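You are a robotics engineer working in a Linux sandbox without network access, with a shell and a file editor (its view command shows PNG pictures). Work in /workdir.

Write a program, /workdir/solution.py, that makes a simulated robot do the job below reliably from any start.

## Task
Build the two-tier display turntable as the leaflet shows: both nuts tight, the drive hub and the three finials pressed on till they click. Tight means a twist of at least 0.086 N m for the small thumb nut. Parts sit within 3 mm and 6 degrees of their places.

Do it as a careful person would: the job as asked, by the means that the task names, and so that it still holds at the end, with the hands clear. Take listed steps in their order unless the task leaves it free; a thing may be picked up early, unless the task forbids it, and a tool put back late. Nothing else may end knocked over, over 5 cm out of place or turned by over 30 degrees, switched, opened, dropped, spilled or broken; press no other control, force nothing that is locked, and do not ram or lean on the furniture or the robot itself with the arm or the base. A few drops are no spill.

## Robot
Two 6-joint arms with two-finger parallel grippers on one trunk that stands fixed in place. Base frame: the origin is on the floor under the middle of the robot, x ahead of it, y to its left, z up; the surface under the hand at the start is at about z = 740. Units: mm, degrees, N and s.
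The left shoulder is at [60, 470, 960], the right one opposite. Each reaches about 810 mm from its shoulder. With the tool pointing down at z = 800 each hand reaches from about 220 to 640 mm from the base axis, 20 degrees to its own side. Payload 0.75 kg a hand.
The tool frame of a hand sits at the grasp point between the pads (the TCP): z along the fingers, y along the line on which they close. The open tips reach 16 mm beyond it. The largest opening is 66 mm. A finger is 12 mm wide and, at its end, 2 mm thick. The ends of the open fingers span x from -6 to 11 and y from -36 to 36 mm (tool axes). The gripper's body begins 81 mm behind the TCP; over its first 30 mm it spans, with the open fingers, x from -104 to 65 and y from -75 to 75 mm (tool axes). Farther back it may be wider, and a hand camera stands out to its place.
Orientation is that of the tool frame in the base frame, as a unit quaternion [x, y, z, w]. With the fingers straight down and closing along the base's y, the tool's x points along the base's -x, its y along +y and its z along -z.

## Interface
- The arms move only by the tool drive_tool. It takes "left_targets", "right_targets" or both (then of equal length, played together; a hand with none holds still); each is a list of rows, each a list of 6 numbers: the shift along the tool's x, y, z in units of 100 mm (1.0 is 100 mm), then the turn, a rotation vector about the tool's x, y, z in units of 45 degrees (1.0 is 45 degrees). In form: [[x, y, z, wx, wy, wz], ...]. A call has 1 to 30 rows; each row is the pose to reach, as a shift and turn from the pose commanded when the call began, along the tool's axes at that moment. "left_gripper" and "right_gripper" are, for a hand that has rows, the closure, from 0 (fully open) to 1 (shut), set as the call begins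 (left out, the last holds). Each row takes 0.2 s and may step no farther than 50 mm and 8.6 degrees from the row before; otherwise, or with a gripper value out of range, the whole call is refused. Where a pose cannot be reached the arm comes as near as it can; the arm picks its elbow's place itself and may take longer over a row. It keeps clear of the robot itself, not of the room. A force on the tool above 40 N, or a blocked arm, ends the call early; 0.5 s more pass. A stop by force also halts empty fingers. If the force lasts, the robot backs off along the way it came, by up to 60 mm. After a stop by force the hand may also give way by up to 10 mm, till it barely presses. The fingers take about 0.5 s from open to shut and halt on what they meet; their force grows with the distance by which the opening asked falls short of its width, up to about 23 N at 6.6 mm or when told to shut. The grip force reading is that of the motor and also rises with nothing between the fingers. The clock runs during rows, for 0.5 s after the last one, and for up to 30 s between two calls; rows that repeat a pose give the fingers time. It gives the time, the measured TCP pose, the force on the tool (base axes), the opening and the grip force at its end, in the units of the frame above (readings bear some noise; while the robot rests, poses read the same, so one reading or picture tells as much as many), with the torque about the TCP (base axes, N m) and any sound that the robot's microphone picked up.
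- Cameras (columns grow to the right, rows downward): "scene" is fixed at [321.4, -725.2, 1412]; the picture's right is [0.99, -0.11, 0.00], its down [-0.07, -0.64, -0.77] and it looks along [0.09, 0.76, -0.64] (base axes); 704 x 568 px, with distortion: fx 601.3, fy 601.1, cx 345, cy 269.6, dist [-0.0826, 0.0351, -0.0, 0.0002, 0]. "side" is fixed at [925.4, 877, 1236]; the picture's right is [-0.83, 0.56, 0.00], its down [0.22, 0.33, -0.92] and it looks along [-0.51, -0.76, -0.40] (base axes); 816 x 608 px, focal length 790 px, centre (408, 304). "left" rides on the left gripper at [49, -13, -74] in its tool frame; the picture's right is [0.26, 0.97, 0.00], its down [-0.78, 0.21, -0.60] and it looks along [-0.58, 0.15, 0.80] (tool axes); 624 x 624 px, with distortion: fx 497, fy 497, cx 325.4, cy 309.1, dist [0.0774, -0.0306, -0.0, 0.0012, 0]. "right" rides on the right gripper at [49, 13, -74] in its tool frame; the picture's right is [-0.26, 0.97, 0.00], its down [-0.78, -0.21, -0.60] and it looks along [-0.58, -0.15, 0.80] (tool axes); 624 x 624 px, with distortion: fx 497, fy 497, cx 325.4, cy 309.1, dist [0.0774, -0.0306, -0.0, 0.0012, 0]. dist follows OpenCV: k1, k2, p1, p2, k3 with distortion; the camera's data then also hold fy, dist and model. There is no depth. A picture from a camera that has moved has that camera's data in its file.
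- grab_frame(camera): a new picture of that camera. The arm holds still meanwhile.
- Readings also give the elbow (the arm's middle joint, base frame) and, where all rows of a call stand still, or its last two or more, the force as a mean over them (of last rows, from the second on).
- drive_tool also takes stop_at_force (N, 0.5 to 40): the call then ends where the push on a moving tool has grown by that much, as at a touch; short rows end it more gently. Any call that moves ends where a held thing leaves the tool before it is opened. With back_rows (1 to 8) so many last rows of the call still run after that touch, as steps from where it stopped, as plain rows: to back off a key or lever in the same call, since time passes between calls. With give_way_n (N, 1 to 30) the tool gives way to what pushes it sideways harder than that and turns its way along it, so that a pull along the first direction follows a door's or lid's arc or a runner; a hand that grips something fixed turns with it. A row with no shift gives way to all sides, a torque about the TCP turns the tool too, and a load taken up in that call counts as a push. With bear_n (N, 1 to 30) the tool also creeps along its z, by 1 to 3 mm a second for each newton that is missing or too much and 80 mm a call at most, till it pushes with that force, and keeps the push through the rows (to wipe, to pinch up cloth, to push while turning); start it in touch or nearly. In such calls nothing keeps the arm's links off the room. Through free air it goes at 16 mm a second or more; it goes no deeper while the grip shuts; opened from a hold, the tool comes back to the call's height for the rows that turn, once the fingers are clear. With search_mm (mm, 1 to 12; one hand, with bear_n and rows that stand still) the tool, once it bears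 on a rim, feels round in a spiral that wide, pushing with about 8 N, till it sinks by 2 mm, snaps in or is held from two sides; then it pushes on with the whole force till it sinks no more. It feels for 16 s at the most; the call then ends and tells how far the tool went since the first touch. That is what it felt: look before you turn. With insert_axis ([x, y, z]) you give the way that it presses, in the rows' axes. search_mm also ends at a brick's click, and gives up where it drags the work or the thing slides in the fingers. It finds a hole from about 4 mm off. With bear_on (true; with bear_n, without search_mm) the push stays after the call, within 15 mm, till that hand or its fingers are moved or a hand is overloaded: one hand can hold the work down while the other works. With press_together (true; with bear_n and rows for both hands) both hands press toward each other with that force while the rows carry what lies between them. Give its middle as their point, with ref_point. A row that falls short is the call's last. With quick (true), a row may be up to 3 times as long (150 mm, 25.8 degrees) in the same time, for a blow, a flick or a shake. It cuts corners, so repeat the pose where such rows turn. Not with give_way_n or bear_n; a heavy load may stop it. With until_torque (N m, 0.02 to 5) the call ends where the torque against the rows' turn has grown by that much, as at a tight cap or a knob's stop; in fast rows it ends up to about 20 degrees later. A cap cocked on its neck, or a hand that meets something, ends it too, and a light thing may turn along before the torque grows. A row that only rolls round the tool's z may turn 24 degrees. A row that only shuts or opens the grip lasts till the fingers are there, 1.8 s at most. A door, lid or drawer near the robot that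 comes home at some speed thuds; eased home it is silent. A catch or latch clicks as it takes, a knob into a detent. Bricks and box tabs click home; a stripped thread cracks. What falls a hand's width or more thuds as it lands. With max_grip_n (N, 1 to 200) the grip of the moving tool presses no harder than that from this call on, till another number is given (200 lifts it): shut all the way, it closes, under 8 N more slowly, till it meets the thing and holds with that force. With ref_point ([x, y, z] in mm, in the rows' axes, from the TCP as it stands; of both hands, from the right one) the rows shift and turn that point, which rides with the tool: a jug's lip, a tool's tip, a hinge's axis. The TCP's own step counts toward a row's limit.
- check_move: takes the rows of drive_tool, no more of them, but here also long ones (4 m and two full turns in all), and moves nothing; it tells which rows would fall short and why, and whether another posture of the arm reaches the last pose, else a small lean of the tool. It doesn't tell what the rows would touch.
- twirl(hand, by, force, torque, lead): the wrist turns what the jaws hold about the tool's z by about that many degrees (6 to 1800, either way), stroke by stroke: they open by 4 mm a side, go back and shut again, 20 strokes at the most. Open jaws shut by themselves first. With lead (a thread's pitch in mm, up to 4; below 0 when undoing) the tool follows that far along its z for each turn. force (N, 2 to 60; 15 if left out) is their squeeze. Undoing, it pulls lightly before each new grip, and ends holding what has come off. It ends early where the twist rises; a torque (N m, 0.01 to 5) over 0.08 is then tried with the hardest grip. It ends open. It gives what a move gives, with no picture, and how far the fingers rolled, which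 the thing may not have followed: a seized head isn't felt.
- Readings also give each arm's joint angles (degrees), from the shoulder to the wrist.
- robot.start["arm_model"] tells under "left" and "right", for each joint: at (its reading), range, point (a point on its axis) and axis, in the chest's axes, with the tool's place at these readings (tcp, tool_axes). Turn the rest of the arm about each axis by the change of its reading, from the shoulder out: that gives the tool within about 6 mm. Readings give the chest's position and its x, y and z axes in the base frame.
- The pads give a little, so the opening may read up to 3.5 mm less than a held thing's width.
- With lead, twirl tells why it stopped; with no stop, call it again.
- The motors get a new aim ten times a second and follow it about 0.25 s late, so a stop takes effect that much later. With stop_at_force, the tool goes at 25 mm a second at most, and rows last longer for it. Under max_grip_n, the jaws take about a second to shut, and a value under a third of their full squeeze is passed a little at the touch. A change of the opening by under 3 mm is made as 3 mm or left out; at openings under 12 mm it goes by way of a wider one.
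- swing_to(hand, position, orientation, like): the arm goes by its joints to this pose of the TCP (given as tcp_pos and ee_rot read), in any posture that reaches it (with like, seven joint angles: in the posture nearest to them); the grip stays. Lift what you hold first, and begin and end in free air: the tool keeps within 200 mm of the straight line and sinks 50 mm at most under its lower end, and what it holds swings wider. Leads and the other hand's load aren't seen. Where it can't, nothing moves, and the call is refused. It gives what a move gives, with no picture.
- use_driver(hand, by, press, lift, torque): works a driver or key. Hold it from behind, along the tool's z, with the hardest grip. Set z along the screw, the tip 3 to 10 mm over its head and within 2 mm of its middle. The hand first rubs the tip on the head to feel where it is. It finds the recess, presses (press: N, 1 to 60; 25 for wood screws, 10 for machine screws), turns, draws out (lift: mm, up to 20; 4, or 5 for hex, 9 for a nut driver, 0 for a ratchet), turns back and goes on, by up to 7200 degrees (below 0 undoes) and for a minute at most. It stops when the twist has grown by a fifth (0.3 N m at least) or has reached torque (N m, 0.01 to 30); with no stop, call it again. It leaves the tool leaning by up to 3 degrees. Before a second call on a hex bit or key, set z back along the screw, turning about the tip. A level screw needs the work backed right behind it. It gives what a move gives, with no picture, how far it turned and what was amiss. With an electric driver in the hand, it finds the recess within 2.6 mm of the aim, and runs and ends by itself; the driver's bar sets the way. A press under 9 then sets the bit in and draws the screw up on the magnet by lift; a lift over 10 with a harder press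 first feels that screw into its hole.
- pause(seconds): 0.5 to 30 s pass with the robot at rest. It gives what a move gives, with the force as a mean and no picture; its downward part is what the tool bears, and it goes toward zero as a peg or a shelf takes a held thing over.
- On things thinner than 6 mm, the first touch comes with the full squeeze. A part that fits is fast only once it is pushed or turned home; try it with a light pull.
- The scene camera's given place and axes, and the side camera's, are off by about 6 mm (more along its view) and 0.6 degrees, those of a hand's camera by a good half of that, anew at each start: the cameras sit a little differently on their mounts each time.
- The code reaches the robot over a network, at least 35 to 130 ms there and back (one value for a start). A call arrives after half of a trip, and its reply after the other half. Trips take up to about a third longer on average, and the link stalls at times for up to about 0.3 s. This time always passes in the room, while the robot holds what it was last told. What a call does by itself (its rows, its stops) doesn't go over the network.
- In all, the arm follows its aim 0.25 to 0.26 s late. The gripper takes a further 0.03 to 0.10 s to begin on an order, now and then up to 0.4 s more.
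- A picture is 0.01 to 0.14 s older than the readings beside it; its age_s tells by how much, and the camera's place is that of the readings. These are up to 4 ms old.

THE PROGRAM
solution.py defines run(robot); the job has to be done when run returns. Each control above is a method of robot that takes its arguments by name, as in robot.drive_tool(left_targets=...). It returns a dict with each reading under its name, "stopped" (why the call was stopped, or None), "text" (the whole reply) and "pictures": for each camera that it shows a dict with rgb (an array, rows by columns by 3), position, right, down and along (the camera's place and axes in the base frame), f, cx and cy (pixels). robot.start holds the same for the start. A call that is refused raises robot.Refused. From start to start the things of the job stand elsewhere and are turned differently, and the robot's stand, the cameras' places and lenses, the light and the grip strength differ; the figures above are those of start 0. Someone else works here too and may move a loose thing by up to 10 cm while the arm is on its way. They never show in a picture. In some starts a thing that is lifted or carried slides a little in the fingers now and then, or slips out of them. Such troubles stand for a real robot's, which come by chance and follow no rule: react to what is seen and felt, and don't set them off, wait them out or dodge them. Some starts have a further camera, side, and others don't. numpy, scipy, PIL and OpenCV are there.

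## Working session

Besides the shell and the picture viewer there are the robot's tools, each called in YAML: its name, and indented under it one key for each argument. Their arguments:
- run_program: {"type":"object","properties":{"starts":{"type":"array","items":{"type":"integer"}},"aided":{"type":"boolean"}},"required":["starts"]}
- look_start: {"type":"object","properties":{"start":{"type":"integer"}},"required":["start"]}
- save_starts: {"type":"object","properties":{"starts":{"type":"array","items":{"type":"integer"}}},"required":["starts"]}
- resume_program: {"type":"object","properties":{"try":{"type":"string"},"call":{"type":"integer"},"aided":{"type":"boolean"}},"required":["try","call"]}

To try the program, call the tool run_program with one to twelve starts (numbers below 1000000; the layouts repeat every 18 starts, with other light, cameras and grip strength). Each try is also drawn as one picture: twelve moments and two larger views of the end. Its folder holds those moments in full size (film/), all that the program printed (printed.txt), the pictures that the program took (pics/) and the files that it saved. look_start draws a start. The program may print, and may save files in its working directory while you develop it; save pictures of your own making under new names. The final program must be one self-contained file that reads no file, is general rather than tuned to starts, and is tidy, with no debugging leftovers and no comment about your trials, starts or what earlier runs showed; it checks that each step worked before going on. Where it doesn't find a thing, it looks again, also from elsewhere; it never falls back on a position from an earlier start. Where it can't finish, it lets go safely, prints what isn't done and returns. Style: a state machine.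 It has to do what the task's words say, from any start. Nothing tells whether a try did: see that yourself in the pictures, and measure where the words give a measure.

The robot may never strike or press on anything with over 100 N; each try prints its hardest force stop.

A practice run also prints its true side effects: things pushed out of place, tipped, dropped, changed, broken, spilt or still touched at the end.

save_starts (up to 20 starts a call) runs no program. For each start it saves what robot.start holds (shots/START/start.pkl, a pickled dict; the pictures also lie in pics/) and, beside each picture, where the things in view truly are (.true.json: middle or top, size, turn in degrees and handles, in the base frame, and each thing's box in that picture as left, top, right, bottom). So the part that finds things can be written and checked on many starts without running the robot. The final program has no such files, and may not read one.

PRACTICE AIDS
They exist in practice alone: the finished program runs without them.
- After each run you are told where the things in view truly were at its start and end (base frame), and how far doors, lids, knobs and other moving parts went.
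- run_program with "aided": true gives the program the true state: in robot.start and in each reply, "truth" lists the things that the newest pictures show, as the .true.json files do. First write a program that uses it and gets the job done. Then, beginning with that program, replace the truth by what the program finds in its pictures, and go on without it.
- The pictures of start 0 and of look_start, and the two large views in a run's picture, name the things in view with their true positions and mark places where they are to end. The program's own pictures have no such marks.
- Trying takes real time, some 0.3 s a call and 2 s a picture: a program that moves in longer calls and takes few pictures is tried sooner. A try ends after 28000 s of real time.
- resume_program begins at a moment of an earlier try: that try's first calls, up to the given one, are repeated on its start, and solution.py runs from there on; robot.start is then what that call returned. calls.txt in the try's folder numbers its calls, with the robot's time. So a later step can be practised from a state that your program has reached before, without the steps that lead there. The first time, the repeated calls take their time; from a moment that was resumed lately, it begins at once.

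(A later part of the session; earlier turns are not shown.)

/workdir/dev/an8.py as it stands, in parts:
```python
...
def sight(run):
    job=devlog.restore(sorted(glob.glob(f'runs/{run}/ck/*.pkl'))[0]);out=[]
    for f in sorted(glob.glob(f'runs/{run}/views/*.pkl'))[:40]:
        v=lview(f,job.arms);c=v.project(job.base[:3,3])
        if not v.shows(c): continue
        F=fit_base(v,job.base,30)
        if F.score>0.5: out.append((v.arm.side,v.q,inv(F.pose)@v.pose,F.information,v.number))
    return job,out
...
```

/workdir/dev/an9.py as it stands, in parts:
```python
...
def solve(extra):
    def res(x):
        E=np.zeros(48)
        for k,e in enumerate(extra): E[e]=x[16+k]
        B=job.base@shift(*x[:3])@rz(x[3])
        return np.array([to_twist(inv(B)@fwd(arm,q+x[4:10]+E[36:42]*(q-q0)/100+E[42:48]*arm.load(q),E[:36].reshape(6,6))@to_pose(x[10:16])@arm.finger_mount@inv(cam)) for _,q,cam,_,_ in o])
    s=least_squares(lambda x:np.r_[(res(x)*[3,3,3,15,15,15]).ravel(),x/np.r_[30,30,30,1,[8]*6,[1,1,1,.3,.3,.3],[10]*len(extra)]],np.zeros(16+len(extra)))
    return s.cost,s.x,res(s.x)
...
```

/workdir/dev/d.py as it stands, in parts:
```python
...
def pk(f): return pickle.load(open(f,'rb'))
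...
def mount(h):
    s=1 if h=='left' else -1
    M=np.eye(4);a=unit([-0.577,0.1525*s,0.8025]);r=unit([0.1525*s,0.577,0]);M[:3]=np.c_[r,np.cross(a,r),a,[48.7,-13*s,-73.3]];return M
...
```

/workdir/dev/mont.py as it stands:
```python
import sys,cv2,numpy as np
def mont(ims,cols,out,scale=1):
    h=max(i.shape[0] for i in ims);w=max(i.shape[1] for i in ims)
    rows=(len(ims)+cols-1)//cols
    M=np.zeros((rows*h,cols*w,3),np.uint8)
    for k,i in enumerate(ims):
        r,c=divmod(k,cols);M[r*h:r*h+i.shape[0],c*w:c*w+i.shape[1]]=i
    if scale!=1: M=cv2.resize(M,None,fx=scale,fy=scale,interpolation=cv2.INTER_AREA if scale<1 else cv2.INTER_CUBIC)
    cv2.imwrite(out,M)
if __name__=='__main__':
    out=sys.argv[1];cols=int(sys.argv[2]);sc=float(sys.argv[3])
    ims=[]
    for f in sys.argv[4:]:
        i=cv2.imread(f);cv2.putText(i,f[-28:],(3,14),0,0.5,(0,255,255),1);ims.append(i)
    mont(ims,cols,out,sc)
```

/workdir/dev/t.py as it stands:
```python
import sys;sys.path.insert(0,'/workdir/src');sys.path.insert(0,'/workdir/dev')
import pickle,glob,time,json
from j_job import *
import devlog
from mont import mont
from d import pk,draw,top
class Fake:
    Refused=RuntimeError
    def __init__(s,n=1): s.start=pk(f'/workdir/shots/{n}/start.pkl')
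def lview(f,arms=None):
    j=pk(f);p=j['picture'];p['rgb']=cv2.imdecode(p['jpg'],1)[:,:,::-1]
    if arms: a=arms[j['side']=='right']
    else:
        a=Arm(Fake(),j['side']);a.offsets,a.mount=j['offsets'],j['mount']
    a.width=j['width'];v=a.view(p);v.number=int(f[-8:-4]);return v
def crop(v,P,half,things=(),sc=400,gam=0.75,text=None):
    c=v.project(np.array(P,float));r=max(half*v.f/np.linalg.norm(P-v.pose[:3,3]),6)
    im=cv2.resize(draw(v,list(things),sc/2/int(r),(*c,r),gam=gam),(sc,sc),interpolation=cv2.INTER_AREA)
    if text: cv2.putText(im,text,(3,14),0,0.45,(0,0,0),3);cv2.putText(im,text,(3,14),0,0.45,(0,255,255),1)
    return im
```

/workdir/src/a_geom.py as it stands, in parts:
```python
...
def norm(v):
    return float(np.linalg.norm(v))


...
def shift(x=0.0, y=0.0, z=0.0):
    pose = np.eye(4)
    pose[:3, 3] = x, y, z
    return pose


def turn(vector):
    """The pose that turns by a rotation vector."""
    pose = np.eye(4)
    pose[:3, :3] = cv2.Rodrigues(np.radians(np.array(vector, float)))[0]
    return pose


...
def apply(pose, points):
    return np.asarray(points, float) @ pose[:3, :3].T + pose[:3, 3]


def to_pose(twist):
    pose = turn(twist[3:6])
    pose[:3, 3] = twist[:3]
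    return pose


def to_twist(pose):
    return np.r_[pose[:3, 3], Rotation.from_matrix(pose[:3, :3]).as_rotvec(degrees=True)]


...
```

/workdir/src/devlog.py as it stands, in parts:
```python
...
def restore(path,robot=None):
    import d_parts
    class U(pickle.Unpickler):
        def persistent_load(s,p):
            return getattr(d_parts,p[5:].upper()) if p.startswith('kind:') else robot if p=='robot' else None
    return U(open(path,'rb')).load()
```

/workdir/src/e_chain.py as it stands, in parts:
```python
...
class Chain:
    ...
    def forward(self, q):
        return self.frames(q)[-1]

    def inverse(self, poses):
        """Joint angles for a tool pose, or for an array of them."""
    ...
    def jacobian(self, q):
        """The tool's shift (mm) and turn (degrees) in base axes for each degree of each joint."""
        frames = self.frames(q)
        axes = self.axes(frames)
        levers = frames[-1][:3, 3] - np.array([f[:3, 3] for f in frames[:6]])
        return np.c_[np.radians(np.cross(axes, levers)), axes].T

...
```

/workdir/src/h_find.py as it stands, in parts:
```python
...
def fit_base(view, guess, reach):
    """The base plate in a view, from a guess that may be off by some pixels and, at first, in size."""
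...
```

resume_program:
  try: "011_start10"
  call: 58

```text
start 10: the program ran to its end; ended at 202 s after 98 calls; force stops 0; side effects: none; picture: runs/012_start10/film.png
truly, at the start (base frame, mm): green gear motor middle [618.0, -157.0, 767.0], turned -173.0 degrees; roller bracket middle [367.0, 336.0, 766.0], turned 125.0 degrees; orange roller middle [365.0, -165.0, 762.0], turned 173.0 degrees; roller bracket middle [479.0, 364.0, 766.0], turned 119.0 degrees; orange roller middle [365.0, -223.0, 762.0], turned 173.0 degrees; roller bracket middle [551.0, 118.0, 766.0], turned 107.0 degrees; orange roller middle [365.0, -281.0, 762.0], turned 173.0 degrees; roller bracket middle [410.0, 390.0, 766.0], turned -123.0 degrees; orange roller middle [365.0, -339.0, 762.0], turned 173.0 degrees; black platter middle [530.0, 235.0, 771.0], turned -90.0 degrees; pillar middle [505.0, -160.0, 788.0], turned -90.0 degrees; pillar middle [505.0, -210.0, 788.0], turned -90.0 degrees; pillar middle [505.0, -260.0, 788.0], turned -90.0 degrees; white upper tier middle [595.0, -320.0, 771.0], turned -90.0 degrees; small thumb nut middle [367.0, -12.0, 755.0], turned -119.0 degrees; small thumb nut middle [611.0, -59.0, 755.0], turned 69.0 degrees
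truly, at the end (base frame, mm): green gear motor middle [618.0, -157.0, 767.0], turned -173.0 degrees; roller bracket middle [367.0, 336.0, 766.0], turned 125.0 degrees; orange roller middle [365.0, -165.0, 762.0], turned 173.0 degrees; roller bracket middle [479.0, 364.0, 766.0], turned 119.0 degrees; orange roller middle [365.0, -223.0, 762.0], turned 173.0 degrees; roller bracket middle [551.0, 118.0, 766.0], turned 107.0 degrees; orange roller middle [365.0, -281.0, 762.0], turned 173.0 degrees; roller bracket middle [410.0, 390.0, 766.0], turned -123.0 degrees; orange roller middle [365.0, -339.0, 762.0], turned 173.0 degrees; black platter middle [530.0, 235.0, 771.0], turned -90.0 degrees; pillar middle [505.0, -160.0, 788.0], turned -90.0 degrees; pillar middle [505.0, -210.0, 788.0], turned -90.0 degrees; pillar middle [505.0, -260.0, 788.0], turned -90.0 degrees; white upper tier middle [595.0, -320.0, 771.0], turned -90.0 degrees; small thumb nut middle [367.0, -12.0, 755.0], turned -119.0 degrees; small thumb nut middle [611.0, -59.0, 755.0], turned 69.0 degrees
```

```bash
cd /workdir; export OMP_NUM_THREADS=1 OPENBLAS_NUM_THREADS=1; cat > dev/an10.py <<'E'
from t import *
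job=devlog.restore('runs/011_start10/ck/0058.pkl');arm=job.arms[0];O=[x for x in pk('runs/011_start10/sight.pkl') if x[0]=='left']
for f in sorted(glob.glob('runs/012_start10/views/*.pkl')):
    v=lview(f,job.arms);F=fit_base(v,job.base,30);O.append(('left',v.q,inv(F.pose)@v.pose,F.information,v.number))
pickle.dump(O,open('dev/s10.pkl','wb'))
B=shift(486,-3,761);M=to_pose([.7,0,-1,0,.33,0])@arm.finger_mount
last=O[0][1]
for side,q,cam,info,n in O:
    T=B@cam@inv(M);print(n,q.round(1),''.join('+' if d>.3 else '-' if d<-.3 else '.' for d in q-last),arm.inverse(T)-q,to_twist(inv(B)@arm.forward(q+arm.offsets)@arm.mount@inv(cam)));last=q
E
python dev/an10.py
```

```text
14 [ 51.3   6.7 100.7  -1.1  81.   -8.2] ...... [ 0.99  1.25 -0.9  -7.11  3.71  4.24] [-1.55 -0.55  1.53 -0.16  0.05  0.73]
16 [ 33.7  39.4  48.   -3.5  99.9 -26.8] -+--+- [ 1.86  1.39 -1.75 -7.27  4.15  5.35] [-1.63  0.57 -0.51 -0.14  0.6   0.4 ]
46 [ 45.9  15.5 102.9   5.1  46.3 -17. ] +-++-+ [ 1.11  1.33 -1.17 -6.8   3.93  4.21] [-3.64 -0.28  1.07 -0.2   0.34  0.63]
48 [ 31.   25.2  87.1  15.8  60.2 -66.1] -+-++- [ 1.61  1.57 -2.03 -7.36  4.58  5.22] [-3.48  0.98 -0.56 -0.11  0.42  0.54]
50 [ 41.   50.8  41.7   0.1  87.3 -63.8] ++--++ [ 1.26  1.31 -1.92 -6.96  4.76  5.  ] [-3.14 -2.86 -2.68  0.14  0.07  0.08]
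52 [  56.7   42.6   59.8  -38.5   59.4 -108.4] +-+--- [ 1.31  1.36 -1.54 -6.62  4.01  4.17] [-3.61 -1.83 -0.06 -0.32 -0.4   0.43]
54 [55.3 54.4 35.2 -0.2 90.3 40.2] -+-+++ [ 1.11 -0.08  0.85 -6.96  3.19  5.13] [-2.97 -6.19 -1.78 -0.34  0.11 -0.05]
56 [ 67.2  30.5  78.3 -13.9  61.8  58.1] +-+--+ [ 0.99  0.9  -0.64 -6.66  3.65  4.03] [-4.41 -2.53  1.11 -0.66 -0.04  0.5 ]
58 [ 37.   52.1  42.   34.3  64.2 117.3] -+-+++ [ 1.38  1.1  -1.58 -7.71  4.22  5.8 ] [-4.4  -2.75 -2.19 -0.5   0.21  0.13]
60 [65.9 29.1 80.2 -6.7 57.6 53. ] +-+--- [ 1.01  0.91 -0.64 -6.6   3.73  4.05] [-4.12 -1.93  0.93 -0.57  0.01  0.53]
62 [ 48.8  41.8  44.9   5.2  97.3 -14.9] -+-++- [ 1.34  1.42 -1.69 -6.91  4.29  4.92] [-2.6  -0.73 -0.6   0.04  0.18  0.38]
64 [ 34.7  26.8  78.1  13.9  66.5 -61.3] --++-- [ 1.57  1.62 -1.94 -7.23  4.48  5.04] [-3.29  0.72  0.03 -0.07  0.38  0.57]
66 [ 47.5  39.9  62.    6.8  74.2 -16.6] ++--++ [ 1.35  1.49 -1.84 -7.    4.41  4.77] [-3.81 -0.14 -0.57 -0.09  0.31  0.5 ]
68 [63.7 46.9 42.2 -0.2 83.6 60.5] ++--++ [ 1.24  1.2  -1.25 -6.86  4.2   4.67] [-3.1  -2.51  0.01 -0.59 -0.06  0.35]
70 [ 40.2  50.1  43.2  26.4  56.2 135.7] -+++-+ [ 1.45  1.52 -2.25 -7.8   4.69  5.88] [-4.36 -2.22 -1.72 -0.57  0.04  0.18]
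72 [ 35.9  48.2  50.2  42.1  58.  110.5] --+++- [ 1.67  2.01 -2.99 -8.11  4.62  6.34] [-4.59  0.63 -0.29 -0.64  0.25  0.45]
74 [ 35.6  48.4  48.5  43.   57.6 109.8] -.-+-- [ 1.61  1.99 -3.1  -8.2   4.69  6.5 ] [-5.22 -0.19 -1.11 -0.67  0.27  0.33]
76 [ 42.3  45.3  51.6  17.7  48.4 154.4] +-+--+ [ 1.47  1.97 -2.8  -7.47  5.05  5.43] [-4.19 -0.38 -0.47 -0.49 -0.19  0.47]
78 [ 41.4  48.3  32.4  16.5  65.  156.5] -+--++ [ 0.99  0.24 -0.01 -7.08  3.84  5.31] [-3.26 -6.57 -3.32 -0.19 -0.28 -0.18]
80 [ 34.6  50.4  31.2  39.6  70.6 118.1] -+-++- [ 1.06 -0.29  0.91 -7.28  3.2   5.19] [-4.19 -6.67 -3.61 -0.31  0.19 -0.23]
82 [61.7 34.5 65.4  0.9 70.9 44.8] +-+-.- [ 1.12  1.09 -0.95 -6.76  3.95  4.33] [-3.73 -1.58  0.6  -0.48  0.02  0.57]
84 [ 46.2  40.9  46.5   3.4  96.1 -33.4] -+-++- [ 1.42  1.69 -2.15 -6.95  4.54  4.93] [-2.46 -0.01 -0.42  0.07  0.15  0.4 ]
86 [ 40.   21.4  87.   11.9  61.  -40.9] --++-- [ 1.43  1.47 -1.46 -7.07  4.08  4.76] [-3.25  0.74  0.61 -0.06  0.41  0.6 ]
88 [61.8 33.5 67.1  0.8 70.3 44.6] ++--++ [ 1.14  1.08 -1.08 -6.8   4.08  4.35] [-3.81 -1.45 -0.21 -0.49  0.06  0.55]
90 [52.5 21.2 87.2  5.5 59.4  4.2] --++-- [ 1.11  1.21 -0.92 -6.77  3.74  4.22] [-3.7  -0.46  1.24 -0.19  0.27  0.65]
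92 [ 45.   14.  104.8  12.2  41.7 -21.6] --++-- [ 1.13  1.42 -1.2  -6.71  3.96  4.16] [-3.73  0.41  1.33 -0.17  0.37  0.63]
94 [ 39.3  32.8  63.7   7.   79.7 -54.7] -+--+- [ 1.55  1.73 -2.27 -7.1   4.72  4.95] [-2.83  0.64 -0.77 -0.02  0.24  0.53]
96 [ 41.7  48.2  32.8  -0.3  98.7 -68.6] ++--+- [ 1.01 -0.13  0.67 -6.8   3.51  5.23] [-2.32 -5.71 -3.72  0.36  0.03 -0.21]
98 [52.6 21.1 87.6  5.9 59.6  4.5] +-++-+ [ 1.07  1.17 -0.85 -6.76  3.72  4.17] [-3.71 -0.7   1.18 -0.18  0.27  0.67]
100 [68.4 41.8 57.7 -8.4 71.4 67.6] ++--++ [ 1.13  0.95 -0.84 -6.77  3.91  4.32] [-4.23 -2.26 -0.1  -0.67 -0.06  0.43]
102 [61.2 20.5 94.5 -4.2 48.1 33.4] --++-- [ 0.92  0.96 -0.52 -6.49  3.49  3.8 ] [-4.06 -1.46  1.71 -0.4   0.15  0.64]
104 [ 47.6  28.3  71.6   6.9  76.1 -16.1] -+-++- [ 1.32  1.4  -1.48 -6.98  4.16  4.66] [-3.35 -0.04 -0.03 -0.09  0.29  0.58]
106 [  57.6   48.6   48.2  -32.6   70.9 -103.1] ++---- [ 1.3   1.38 -1.71 -6.7   4.23  4.24] [-3.17 -1.93 -0.56 -0.18 -0.44  0.38]
108 [ 46.   35.7  68.4  -0.3  72.  -19.8] --++++ [ 1.39  1.49 -1.69 -7.01  4.24  4.71] [-3.33 -0.31  0.34 -0.15  0.28  0.53]
110 [ 47.6  36.   68.1  -0.2  71.8 -19.9] ++-... [ 1.33  1.4  -1.69 -6.98  4.31  4.64] [-3.73 -0.52 -0.53 -0.12  0.27  0.52]
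112 [ 46.   35.9  68.2   0.3  72.2 -20.1] -..++. [ 1.41  1.47 -1.68 -7.03  4.25  4.74] [-3.29 -0.28  0.24 -0.16  0.3   0.53]
114 [ 44.4  35.9  68.2  -0.4  71.8 -19.7] -..--+ [ 1.42  1.47 -1.75 -7.04  4.32  4.76] [-3.26 -0.42 -0.08 -0.17  0.31  0.51]
116 [ 45.9  35.9  67.6   0.3  72.2 -20.2] +.-++- [ 1.4   1.45 -1.7  -7.02  4.28  4.72] [-3.38 -0.36 -0.13 -0.15  0.31  0.54]
118 [ 46.   37.6  68.4  -0.2  71.5 -20.2] .++--. [ 1.36  1.43 -1.76 -7.03  4.35  4.7 ] [-3.61 -0.47 -0.52 -0.14  0.3   0.52]
120 [ 45.9  36.1  68.1   0.2  71.6 -19.9] .-.+.+ [ 1.38  1.45 -1.67 -7.    4.26  4.7 ] [-3.32 -0.43  0.13 -0.14  0.28  0.53]
122 [ 45.9  34.7  68.   -0.3  72.2 -20. ] .-.-+. [ 1.38  1.44 -1.6  -6.99  4.2   4.66] [-3.17 -0.51  0.36 -0.15  0.27  0.57]
124 [ 46.   35.7  68.5   0.1  71.3 -20. ] .+++-. [ 1.36  1.42 -1.69 -7.03  4.3   4.7 ] [-3.65 -0.67 -0.29 -0.16  0.32  0.52]
126 [ 46.   36.2  69.4   0.   72.3 -19.7] .++.++ [ 1.35  1.39 -1.68 -7.05  4.33  4.68] [-3.46 -0.66 -0.51 -0.15  0.29  0.54]
128 [ 45.9  35.5  68.8  -0.1  71.7 -20.3] .--.-- [ 1.41  1.46 -1.65 -7.02  4.22  4.74] [-3.28 -0.26  0.23 -0.14  0.3   0.53]
130 [ 46.1  35.9  66.9  -0.   71.8 -19.6] .+-..+ [ 1.4   1.51 -1.85 -7.02  4.37  4.71] [-3.67 -0.25 -0.25 -0.17  0.31  0.52]
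132 [ 46.1  36.   68.3  -0.   71.9 -19.7] ..+... [ 1.36  1.44 -1.74 -7.02  4.33  4.7 ] [-3.67 -0.51 -0.42 -0.14  0.3   0.51]
134 [ 45.9  35.9  67.9   1.4  72.2 -20.2] ..-+.- [ 1.39  1.47 -1.72 -7.    4.28  4.72] [-3.36 -0.18  0.02 -0.12  0.29  0.53]
136 [ 46.   35.9  68.2   0.   71.7 -19.8] ..+--+ [ 1.4   1.43 -1.72 -7.04  4.32  4.74] [-3.46 -0.42 -0.38 -0.16  0.31  0.51]
138 [ 45.8  35.8  68.2  -1.1  72.  -20.2] ...-.- [ 1.39  1.5  -1.71 -7.03  4.22  4.68] [-3.49 -0.3   0.35 -0.15  0.3   0.56]
140 [ 45.9  36.   68.1  -0.1  71.9 -19.9] ...+.. [ 1.38  1.47 -1.79 -7.03  4.36  4.71] [-3.62 -0.39 -0.34 -0.16  0.31  0.52]
142 [ 45.9  36.   67.9  -0.1  73.8 -20.1] ....+. [ 1.39  1.45 -1.64 -7.01  4.22  4.7 ] [-3.14 -0.35  0.19 -0.13  0.27  0.55]
144 [ 46.1  36.   67.9   0.1  72.2 -20. ] ....-. [ 1.38  1.47 -1.65 -7.01  4.22  4.7 ] [-3.29 -0.36  0.34 -0.14  0.28  0.54]
146 [ 45.9  35.9  68.    0.   70.2 -19.8] ....-. [ 1.41  1.44 -1.64 -7.01  4.23  4.7 ] [-3.31 -0.34  0.14 -0.16  0.32  0.55]
148 [ 46.   36.   68.3  -0.1  71.8 -19.9] ....+. [ 1.35  1.42 -1.71 -7.03  4.32  4.68] [-3.66 -0.68 -0.42 -0.15  0.3   0.52]
150 [ 46.   35.7  68.3  -0.1  71.9 -18.5] .-...+ [ 1.39  1.47 -1.65 -7.02  4.21  4.72] [-3.34 -0.37  0.34 -0.16  0.3   0.53]
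152 [ 46.   35.7  68.3   0.   71.5 -19.8] ....-- [ 1.39  1.42 -1.7  -7.03  4.32  4.72] [-3.46 -0.5  -0.4  -0.16  0.31  0.52]
154 [ 46.   36.2  68.3  -0.2  72.1 -21.2] .+..+- [ 1.36  1.42 -1.74 -7.01  4.34  4.69] [-3.54 -0.45 -0.58 -0.13  0.29  0.52]
156 [ 46.   35.9  68.2   0.1  71.9 -20.4] .....+ [ 1.4   1.48 -1.69 -7.01  4.24  4.71] [-3.35 -0.21  0.21 -0.14  0.3   0.55]
```

```bash
cd /workdir; export OMP_NUM_THREADS=1 OPENBLAS_NUM_THREADS=1; python - <<'E'
import sys;sys.path.insert(0,'dev')
from t import *
job=devlog.restore('runs/011_start10/ck/0058.pkl');arm=job.arms[0];O=pk('dev/s10.pkl')[:34]
B=shift(490,-9,761);M=to_pose([.7,0,-1,0,.33,0])@arm.finger_mount
for side,q,cam,info,n in sorted(O,key=lambda o:o[1][2]):
    T=B@cam@inv(M);R=arm.forward(q);W=rz(-arm.sign*q[0])[:3,:3];w=-WRIST_TO_TCP*UP
    print(n,q.round(0),'tcp',W@(T[:3,3]-R[:3,3]),'wrist',W@(apply(T,w)-apply(R,w)),'rot',W@to_twist(T@inv(R))[3:])
E
```

```text
80 [ 35.  50.  31.  40.  71. 118.] tcp [ -5.29   3.03 -20.93] wrist [  6.31 -13.13  -1.82] rot [5.4  6.05 1.84]
78 [ 41.  48.  32.  17.  65. 157.] tcp [ -4.04   7.62 -14.72] wrist [  7.71 -11.57  -2.28] rot [4.35 5.03 3.65]
96 [ 42.  48.  33.  -0.  99. -69.] tcp [-6.92 11.65 -0.31] wrist [  6.96 -11.67  -2.18] rot [6.87 3.65 5.47]
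54 [55. 54. 35. -0. 90. 40.] tcp [-6.4  13.06 -1.7 ] wrist [  6.93 -11.33  -3.7 ] rot [7.15 3.57 4.22]
50 [ 41.  51.  42.   0.  87. -64.] tcp [-3.74  9.98 -1.1 ] wrist [ 10.13 -14.51  -2.98] rot [7.16 3.77 3.75]
58 [ 37.  52.  42.  34.  64. 117.] tcp [ -5.89   0.42 -18.83] wrist [  9.4  -16.29  -2.8 ] rot [5.59 5.79 0.7 ]
68 [64. 47. 42. -0. 84. 60.] tcp [-3.56 12.35 -4.98] wrist [ 10.32 -11.25  -5.17] rot [6.47 3.77 3.78]
70 [ 40.  50.  43.  26.  56. 136.] tcp [ -3.43  -0.54 -18.21] wrist [ 10.74 -16.45  -3.42] rot [4.94 5.47 1.15]
62 [ 49.  42.  45.   5.  97. -15.] tcp [-2.35 10.64 -3.95] wrist [ 11.39 -13.81  -4.72] rot [7.47 4.08 3.83]
84 [ 46.  41.  46.   3.  96. -33.] tcp [-1.63  9.74 -3.44] wrist [ 12.24 -14.83  -4.84] rot [7.45 3.99 3.84]
16 [ 34.  39.  48.  -3. 100. -27.] tcp [-1.08  5.1   1.21] wrist [ 10.92 -20.32  -3.94] rot [8.13 2.98 4.26]
106 [  58.   49.   48.  -33.   71. -103.] tcp [1.66 7.08 6.73] wrist [ 10.87 -12.7   -4.67] rot [6.09 0.65 3.8 ]
74 [ 36.  48.  48.  43.  58. 110.] tcp [ -4.17  -6.55 -22.02] wrist [ 12.36 -18.48  -3.47] rot [ 5.15  6.   -0.73]
72 [ 36.  48.  50.  42.  58. 111.] tcp [ -4.64  -6.62 -22.18] wrist [ 12.52 -18.98  -4.3 ] rot [ 5.2   5.98 -0.86]
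76 [ 42.  45.  52.  18.  48. 154.] tcp [ -0.81  -1.77 -16.95] wrist [ 12.94 -16.09  -4.57] rot [4.4  5.03 0.93]
100 [68. 42. 58. -8. 71. 68.] tcp [-2.28 13.35 -1.74] wrist [ 9.85 -9.16 -4.65] rot [6.28 3.03 2.74]
52 [  57.   43.   60.  -38.   59. -108.] tcp [4.62 5.74 6.05] wrist [ 11.48 -12.37  -5.04] rot [5.66 0.31 2.99]
66 [ 47.  40.  62.   7.  74. -17.] tcp [-2.16  9.69 -6.24] wrist [ 12.24 -13.76  -4.44] rot [6.69 4.24 1.75]
94 [ 39.  33.  64.   7.  80. -55.] tcp [-1.16  8.28 -5.57] wrist [ 13.54 -16.07  -3.7 ] rot [6.94 4.37 2.35]
82 [62. 34. 65.  1. 71. 45.] tcp [-2.63 12.81 -5.71] wrist [10.96 -9.49 -4.88] rot [6.18 3.85 2.17]
88 [62. 33. 67.  1. 70. 45.] tcp [-2.41 12.81 -4.87] wrist [11.12 -9.56 -4.11] rot [6.21 3.83 2.11]
108 [ 46.  36.  68.  -0.  72. -20.] tcp [-0.57  9.75 -3.82] wrist [ 12.54 -13.94  -4.87] rot [6.75 3.65 1.89]
104 [ 48.  28.  72.   7.  76. -16.] tcp [-1.65 11.03 -6.25] wrist [ 12.77 -12.54  -4.39] rot [6.72 4.26 1.9 ]
64 [ 35.  27.  78.  14.  66. -61.] tcp [-2.36  5.71 -9.41] wrist [ 13.69 -15.95  -3.82] rot [6.26 4.84 0.76]
56 [ 67.  31.  78. -14.  62.  58.] tcp [-0.15 13.98 -0.16] wrist [10.12 -7.12 -4.46] rot [6.09 2.61 1.72]
60 [66. 29. 80. -7. 58. 53.] tcp [-1.52 12.67 -3.78] wrist [10.23 -7.37 -4.46] rot [5.67 3.28 1.33]
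86 [ 40.  21.  87.  12.  61. -41.] tcp [-2.2   6.77 -9.47] wrist [ 13.31 -13.44  -4.42] rot [5.85 4.6  0.44]
48 [ 31.  25.  87.  16.  60. -66.] tcp [-2.87  4.14 -8.45] wrist [ 13.91 -16.21  -2.86] rot [ 6.    4.9  -0.16]
90 [53. 21. 87.  6. 59.  4.] tcp [-1.98 10.59 -8.21] wrist [12.03 -9.26 -5.  ] rot [5.66 4.12 0.77]
98 [53. 21. 88.  6. 60.  5.] tcp [-2.3  10.98 -8.17] wrist [11.81 -8.91 -4.95] rot [5.68 4.14 0.71]
102 [61. 21. 95. -4. 48. 33.] tcp [-1.29 11.03 -6.23] wrist [10.47 -6.36 -4.8 ] rot [5.1  3.48 0.38]
14 [ 51.   7. 101.  -1.  81.  -8.] tcp [ 0.1  18.02  0.62] wrist [12.89 -7.32 -3.85] rot [7.66 3.63 1.32]
46 [ 46.  15. 103.   5.  46. -17.] tcp [-1.1   7.42 -7.7 ] wrist [12.93 -9.23 -4.01] rot [ 4.99  4.13 -0.36]
92 [ 45.  14. 105.  12.  42. -22.] tcp [ -2.03   4.05 -10.69] wrist [13.25 -9.32 -4.3 ] rot [ 4.36  4.52 -0.97]
```

```bash
cd /workdir; export OMP_NUM_THREADS=1 OPENBLAS_NUM_THREADS=1; python - <<'E'
import sys;sys.path.insert(0,'dev')
from t import *
job=devlog.restore('runs/011_start10/ck/0058.pkl');arm=job.arms[0];O=sorted(pk('dev/s10.pkl')[:34],key=lambda o:o[1][2])
for extra in (0,1,2):
  def res(x,o):
    B=job.base@shift(*x[:3])@rz(x[3])@turn(np.r_[x[16:18],0]*(extra>0))
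    return np.array([to_twist(inv(B)@shift(*(rz(arm.sign*q[0])[:3,:3]@x[18:21]*(extra>1)))@arm.forward(q+x[4:10])@to_pose(x[10:16])@arm.finger_mount@inv(cam)) for _,q,cam,_,_ in o])
  o=[x for x in O if x[1][2]>47]
  s=least_squares(lambda x:np.r_[(res(x,o)*[3,3,3,15,15,15]).ravel(),x/np.r_[30,30,30,1,[8]*6,[1,1,1,.3,.3,.3],1,1,9,9,9]],np.zeros(21))
  print(res(s.x,o).std(0),job.base[:3,3]+s.x[:3],s.x[3:])
  if extra!=1:
    for x,r in zip(O,res(s.x,O)): print(x[4],x[1].round(0),r)
E
```

```text
[0.64 0.76 0.52 0.13 0.17 0.14] [484.06   1.95 762.07] [-0.05  1.19  0.37  0.29 -6.99  3.45  4.92  0.66  0.19 -2.11  0.06  0.32 -0.01  0.    0.    0.    0.    0.  ]
80 [ 35.  50.  31.  40.  71. 118.] [-0.06 -6.39 -3.35 -0.05  0.16 -0.85]
78 [ 41.  48.  32.  17.  65. 157.] [ 0.56 -5.99 -3.12  0.1  -0.11 -0.82]
96 [ 42.  48.  33.  -0.  99. -69.] [ 1.24 -6.24 -3.26  0.2   0.03 -0.83]
54 [55. 54. 35. -0. 90. 40.] [ 1.41 -5.96 -1.62  0.09  0.08 -0.63]
50 [ 41.  51.  42.   0.  87. -64.] [ 0.43 -2.95 -2.21  0.    0.04 -0.53]
58 [ 37.  52.  42.  34.  64. 117.] [-0.63 -2.92 -1.88 -0.26  0.28 -0.5 ]
68 [64. 47. 42. -0. 84. 60.] [ 2.04 -2.09  0.46 -0.07 -0.14 -0.17]
70 [ 40.  50.  43.  26.  56. 136.] [-0.3  -2.05 -1.44 -0.29  0.15 -0.45]
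62 [ 49.  42.  45.   5.  97. -15.] [ 1.4  -0.88 -0.44  0.08  0.05 -0.23]
84 [ 46.  41.  46.   3.  96. -33.] [ 1.27 -0.27 -0.25  0.03  0.04 -0.21]
16 [ 34.  39.  48.  -3. 100. -27.] [-0.28  1.21 -0.59 -0.1   0.59 -0.24]
106 [  58.   49.   48.  -33.   71. -103.] [ 1.1  -1.44 -0.48  0.08 -0.09 -0.23]
74 [ 36.  48.  48.  43.  58. 110.] [-1.2  -0.13 -0.84 -0.42  0.24 -0.27]
72 [ 36.  48.  50.  42.  58. 111.] [-0.71  0.54 -0.02 -0.41  0.24 -0.16]
76 [ 42.  45.  52.  18.  48. 154.] [-0.28  0.02 -0.35 -0.2  -0.02 -0.15]
100 [68. 42. 58. -8. 71. 68.] [ 0.97 -1.47  0.26 -0.05 -0.16 -0.03]
52 [  57.   43.   60.  -38.   59. -108.] [ 0.32 -0.72 -0.14  0.04 -0.05 -0.15]
66 [ 47.  40.  62.   7.  74. -17.] [ 0.15  0.15 -0.57 -0.01  0.1  -0.06]
94 [ 39.  33.  64.   7.  80. -55.] [ 0.28  0.52 -0.81 -0.14  0.09 -0.04]
82 [62. 34. 65.  1. 71. 45.] [ 0.98 -0.73  0.58 -0.02 -0.15  0.05]
88 [62. 33. 67.  1. 70. 45.] [ 0.86 -0.58 -0.28 -0.03 -0.11  0.04]
108 [ 46.  36.  68.  -0.  72. -20.] [-0.07  0.35  0.03 -0.03  0.12 -0.05]
104 [ 48.  28.  72.   7.  76. -16.] [ 0.23  0.31 -0.36 -0.    0.07  0.02]
64 [ 35.  27.  78.  14.  66. -61.] [-0.47  0.62 -0.17 -0.2   0.14  0.06]
56 [ 67.  31.  78. -14.  62.  58.] [ 0.29 -1.02  0.7  -0.05 -0.19  0.07]
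60 [66. 29. 80. -7. 58. 53.] [ 0.66 -0.74  0.74 -0.03 -0.2   0.08]
86 [ 40.  21.  87.  12.  61. -41.] [-0.26  0.98  0.09 -0.06  0.13  0.1 ]
48 [ 31.  25.  87.  16.  60. -66.] [-1.31  0.81 -0.64 -0.25  0.18  0.04]
90 [53. 21. 87.  6. 59.  4.] [ 0.12  0.43  0.59  0.07 -0.01  0.15]
98 [53. 21. 88.  6. 60.  5.] [ 0.07  0.14  0.54  0.07 -0.02  0.16]
102 [61. 21. 95. -4. 48. 33.] [ 0.26 -0.13  1.07  0.05 -0.14  0.2 ]
14 [ 51.   7. 101.  -1.  81.  -8.] [-0.36 -0.74  0.14 -0.06  0.01  0.11]
46 [ 46.  15. 103.   5.  46. -17.] [-0.83  0.48  0.08 -0.02  0.04  0.13]
92 [ 45.  14. 105.  12.  42. -22.] [-0.52  1.17  0.42  0.    0.    0.19]
[0.4  0.49 0.45 0.07 0.07 0.15] [482.98  -2.85 771.83] [-0.    1.44 -0.77  0.43 -6.74  3.55  5.17  0.07 -0.13 -0.54  0.18  0.22 -0.01 -1.04 -0.31  0.    0.    0.  ]
[0.31 0.29 0.38 0.08 0.08 0.14] [481.91  -3.87 771.1 ] [ 0.02  1.3  -0.8   0.43 -6.85  3.55  5.07  0.06 -0.1  -0.45  0.15  0.22 -0.01 -0.97 -0.43 -0.   -3.55 -1.  ]
80 [ 35.  50.  31.  40.  71. 118.] [ 0.78 -6.76 -3.05  0.35 -0.08 -0.92]
78 [ 41.  48.  32.  17.  65. 157.] [ 0.77 -5.9  -2.85  0.42 -0.22 -0.86]
96 [ 42.  48.  33.  -0.  99. -69.] [ 0.82 -6.73 -2.87  0.35 -0.03 -0.86]
54 [55. 54. 35. -0. 90. 40.] [ 1.39 -5.79 -1.46  0.08  0.02 -0.67]
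50 [ 41.  51.  42.   0.  87. -64.] [ 0.49 -3.41 -1.74  0.15 -0.03 -0.53]
58 [ 37.  52.  42.  34.  64. 117.] [ 0.28 -3.14 -1.59  0.11  0.06 -0.54]
68 [64. 47. 42. -0. 84. 60.] [ 1.34 -1.42  0.12 -0.12 -0.07 -0.21]
70 [ 40.  50.  43.  26.  56. 136.] [ 0.29 -2.17 -1.11  0.05  0.   -0.48]
62 [ 49.  42.  45.   5.  97. -15.] [ 0.84 -1.22 -0.25  0.12 -0.   -0.26]
84 [ 46.  41.  46.   3.  96. -33.] [ 0.73 -0.68  0.    0.1  -0.01 -0.23]
16 [ 34.  39.  48.  -3. 100. -27.] [ 0.99  0.48 -0.04  0.09  0.31 -0.26]
106 [  58.   49.   48.  -33.   71. -103.] [ 0.41 -0.45 -0.64  0.11  0.05 -0.15]
74 [ 36.  48.  48.  43.  58. 110.] [-0.25 -0.62 -0.47 -0.04  0.02 -0.32]
72 [ 36.  48.  50.  42.  58. 111.] [ 0.22  0.12  0.32 -0.03  0.02 -0.21]
76 [ 42.  45.  52.  18.  48. 154.] [ 0.12  0.07 -0.08  0.1  -0.12 -0.16]
100 [68. 42. 58. -8. 71. 68.] [ 0.2  -0.36 -0.36 -0.14 -0.02 -0.04]
52 [  57.   43.   60.  -38.   59. -108.] [-0.    0.27 -0.2   0.08  0.07 -0.06]
66 [ 47.  40.  62.   7.  74. -17.] [-0.02 -0.29 -0.33  0.04  0.05 -0.07]
94 [ 39.  33.  64.   7.  80. -55.] [ 0.19 -0.17 -0.5   0.02 -0.   -0.05]
82 [62. 34. 65.  1. 71. 45.] [ 0.33 -0.21  0.22 -0.08 -0.09  0.04]
88 [62. 33. 67.  1. 70. 45.] [ 0.2  -0.03 -0.65 -0.09 -0.05  0.03]
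108 [ 46.  36.  68.  -0.  72. -20.] [ 0.1  -0.02  0.31  0.02  0.05 -0.05]
104 [ 48.  28.  72.   7.  76. -16.] [-0.12 -0.11 -0.25  0.03  0.02  0.01]
64 [ 35.  27.  78.  14.  66. -61.] [-0.09 -0.3   0.12  0.01  0.01  0.03]
56 [ 67.  31.  78. -14.  62.  58.] [-0.22  0.03  0.17 -0.16 -0.07  0.06]
60 [66. 29. 80. -7. 58. 53.] [ 0.02  0.16  0.16 -0.13 -0.08  0.09]
86 [ 40.  21.  87.  12.  61. -41.] [-0.06  0.21  0.29  0.06  0.03  0.08]
48 [ 31.  25.  87.  16.  60. -66.] [-0.35 -0.03 -0.41  0.    0.01  0.03]
90 [53. 21. 87.  6. 59.  4.] [-0.17  0.25  0.51  0.05 -0.02  0.15]
98 [53. 21. 88.  6. 60.  5.] [-0.24  0.    0.46  0.05 -0.02  0.16]
102 [61. 21. 95. -4. 48. 33.] [-0.13  0.36  0.68 -0.03 -0.05  0.21]
14 [ 51.   7. 101.  -1.  81.  -8.] [-0.5  -0.1  -0.05 -0.05 -0.04  0.13]
46 [ 46.  15. 103.   5.  46. -17.] [-0.43  0.15  0.18  0.02 -0.03  0.14]
92 [ 45.  14. 105.  12.  42. -22.] [-0.21  0.59  0.54  0.05 -0.06  0.18]
```

```bash
cd /workdir; export OMP_NUM_THREADS=1 OPENBLAS_NUM_THREADS=1; cat > dev/an11.py <<'E'
from t import *
job=devlog.restore('runs/011_start10/ck/0058.pkl');arm=job.arms[0];O=sorted(pk('dev/s10.pkl')[:34],key=lambda o:o[1][2])
def dls(q,e,lam,w):
    J=arm.jacobian(q);W=np.r_[1,1,1,w,w,w];J=J*W[:,None];return J.T@np.linalg.solve(J@J.T+lam**2*np.eye(6),e*W)
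def true(q,x,mode):
    d=x[4:10];c=np.r_[x[16:19],0,0,0]
    if mode=='read': return q+d+dls(q,c,x[19],np.exp(x[20]))
    if mode=='off': return q+d+dls(q+d,c,x[19],np.exp(x[20]))
    if mode=='true':
        t=q+d
        for _ in range(6): t=.5*t+.5*(q+d+dls(t,c,x[19],np.exp(x[20])))
        return t
    if mode=='clip':
        s=dls(q,c,0,1);return q+d+s*min(1,x[19]*10/max(np.abs(s).max(),1e-9))
    if mode=='clipn':
        s=dls(q,c,0,1);return q+d+s*min(1,x[19]*10/max(norm(s),1e-9))
    if mode=='three':
        J=arm.jacobian(q)[:3,:3];return q+d+np.r_[J.T@np.linalg.solve(J@J.T+x[19]**2*np.eye(3),c[:3]),0,0,0]
for mode in ('read','off','true','clip','clipn','three'):
  def res(x,o):
    B=job.base@shift(*x[:3])@rz(x[3])
    return np.array([to_twist(inv(B)@arm.forward(true(q,x,mode))@to_pose(x[10:16])@arm.finger_mount@inv(cam)) for _,q,cam,_,_ in o])
  x0=np.zeros(21);x0[4:10]=[1.2,.3,.3,-7,3.5,5];x0[16:21]=[5,-8,0,.5,1]
  s=least_squares(lambda x:np.r_[(res(x,O)*[3,3,3,15,15,15]).ravel(),x/np.r_[30,30,30,1,[8]*6,[1,1,1,.3,.3,.3],30,30,30,9,9]],x0)
  print(mode,round(s.cost),res(s.x,O).std(0),job.base[:3,3]+s.x[:3],s.x[3:])
E
python dev/an11.py
```

```text
Still running in the background as job /tmp/bash_jobs.1000/5ec065af613e (pid 3844).
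```

```bash
cat /tmp/bash_jobs.1000/5ec065af613e/stdout; ls /tmp/bash_jobs.1000/5ec065af613e; ps aux | grep python | head; cd /workdir; wc -l src/*.py; ls dev runs
```

```text
pid
stderr
stdout
waiter
agent     3971  0.0  0.0   4320  2660 ?        S    21:30   0:00 grep python
  109 src/a_geom.py
  125 src/b_shape.py
  224 src/c_view.py
  251 src/d_parts.py
   56 src/devlog.py
   71 src/e_chain.py
  207 src/f_arm.py
  116 src/g_world.py
  101 src/h_find.py
   94 src/j_job.py
 1354 total
dev:
__pycache__
an1.py
an10.py
an11.py
an2.py
an3.py
an4.py
an5.py
an6.py
an7.py
an8.py
an9.py
base.py
base1.pkl
cal1.pkl
cal1.py
cam.py
d.py
fing.py
fing2.py
head.py
kin.py
mont.py
parts.py
pm.py
s10.pkl
t.py
v

runs:
003_start3
004_start0
005_start0
006_start1
007_start1
008_start1
009_start1
010_start1
011_start1
011_start10
011_start8
012_start10
```

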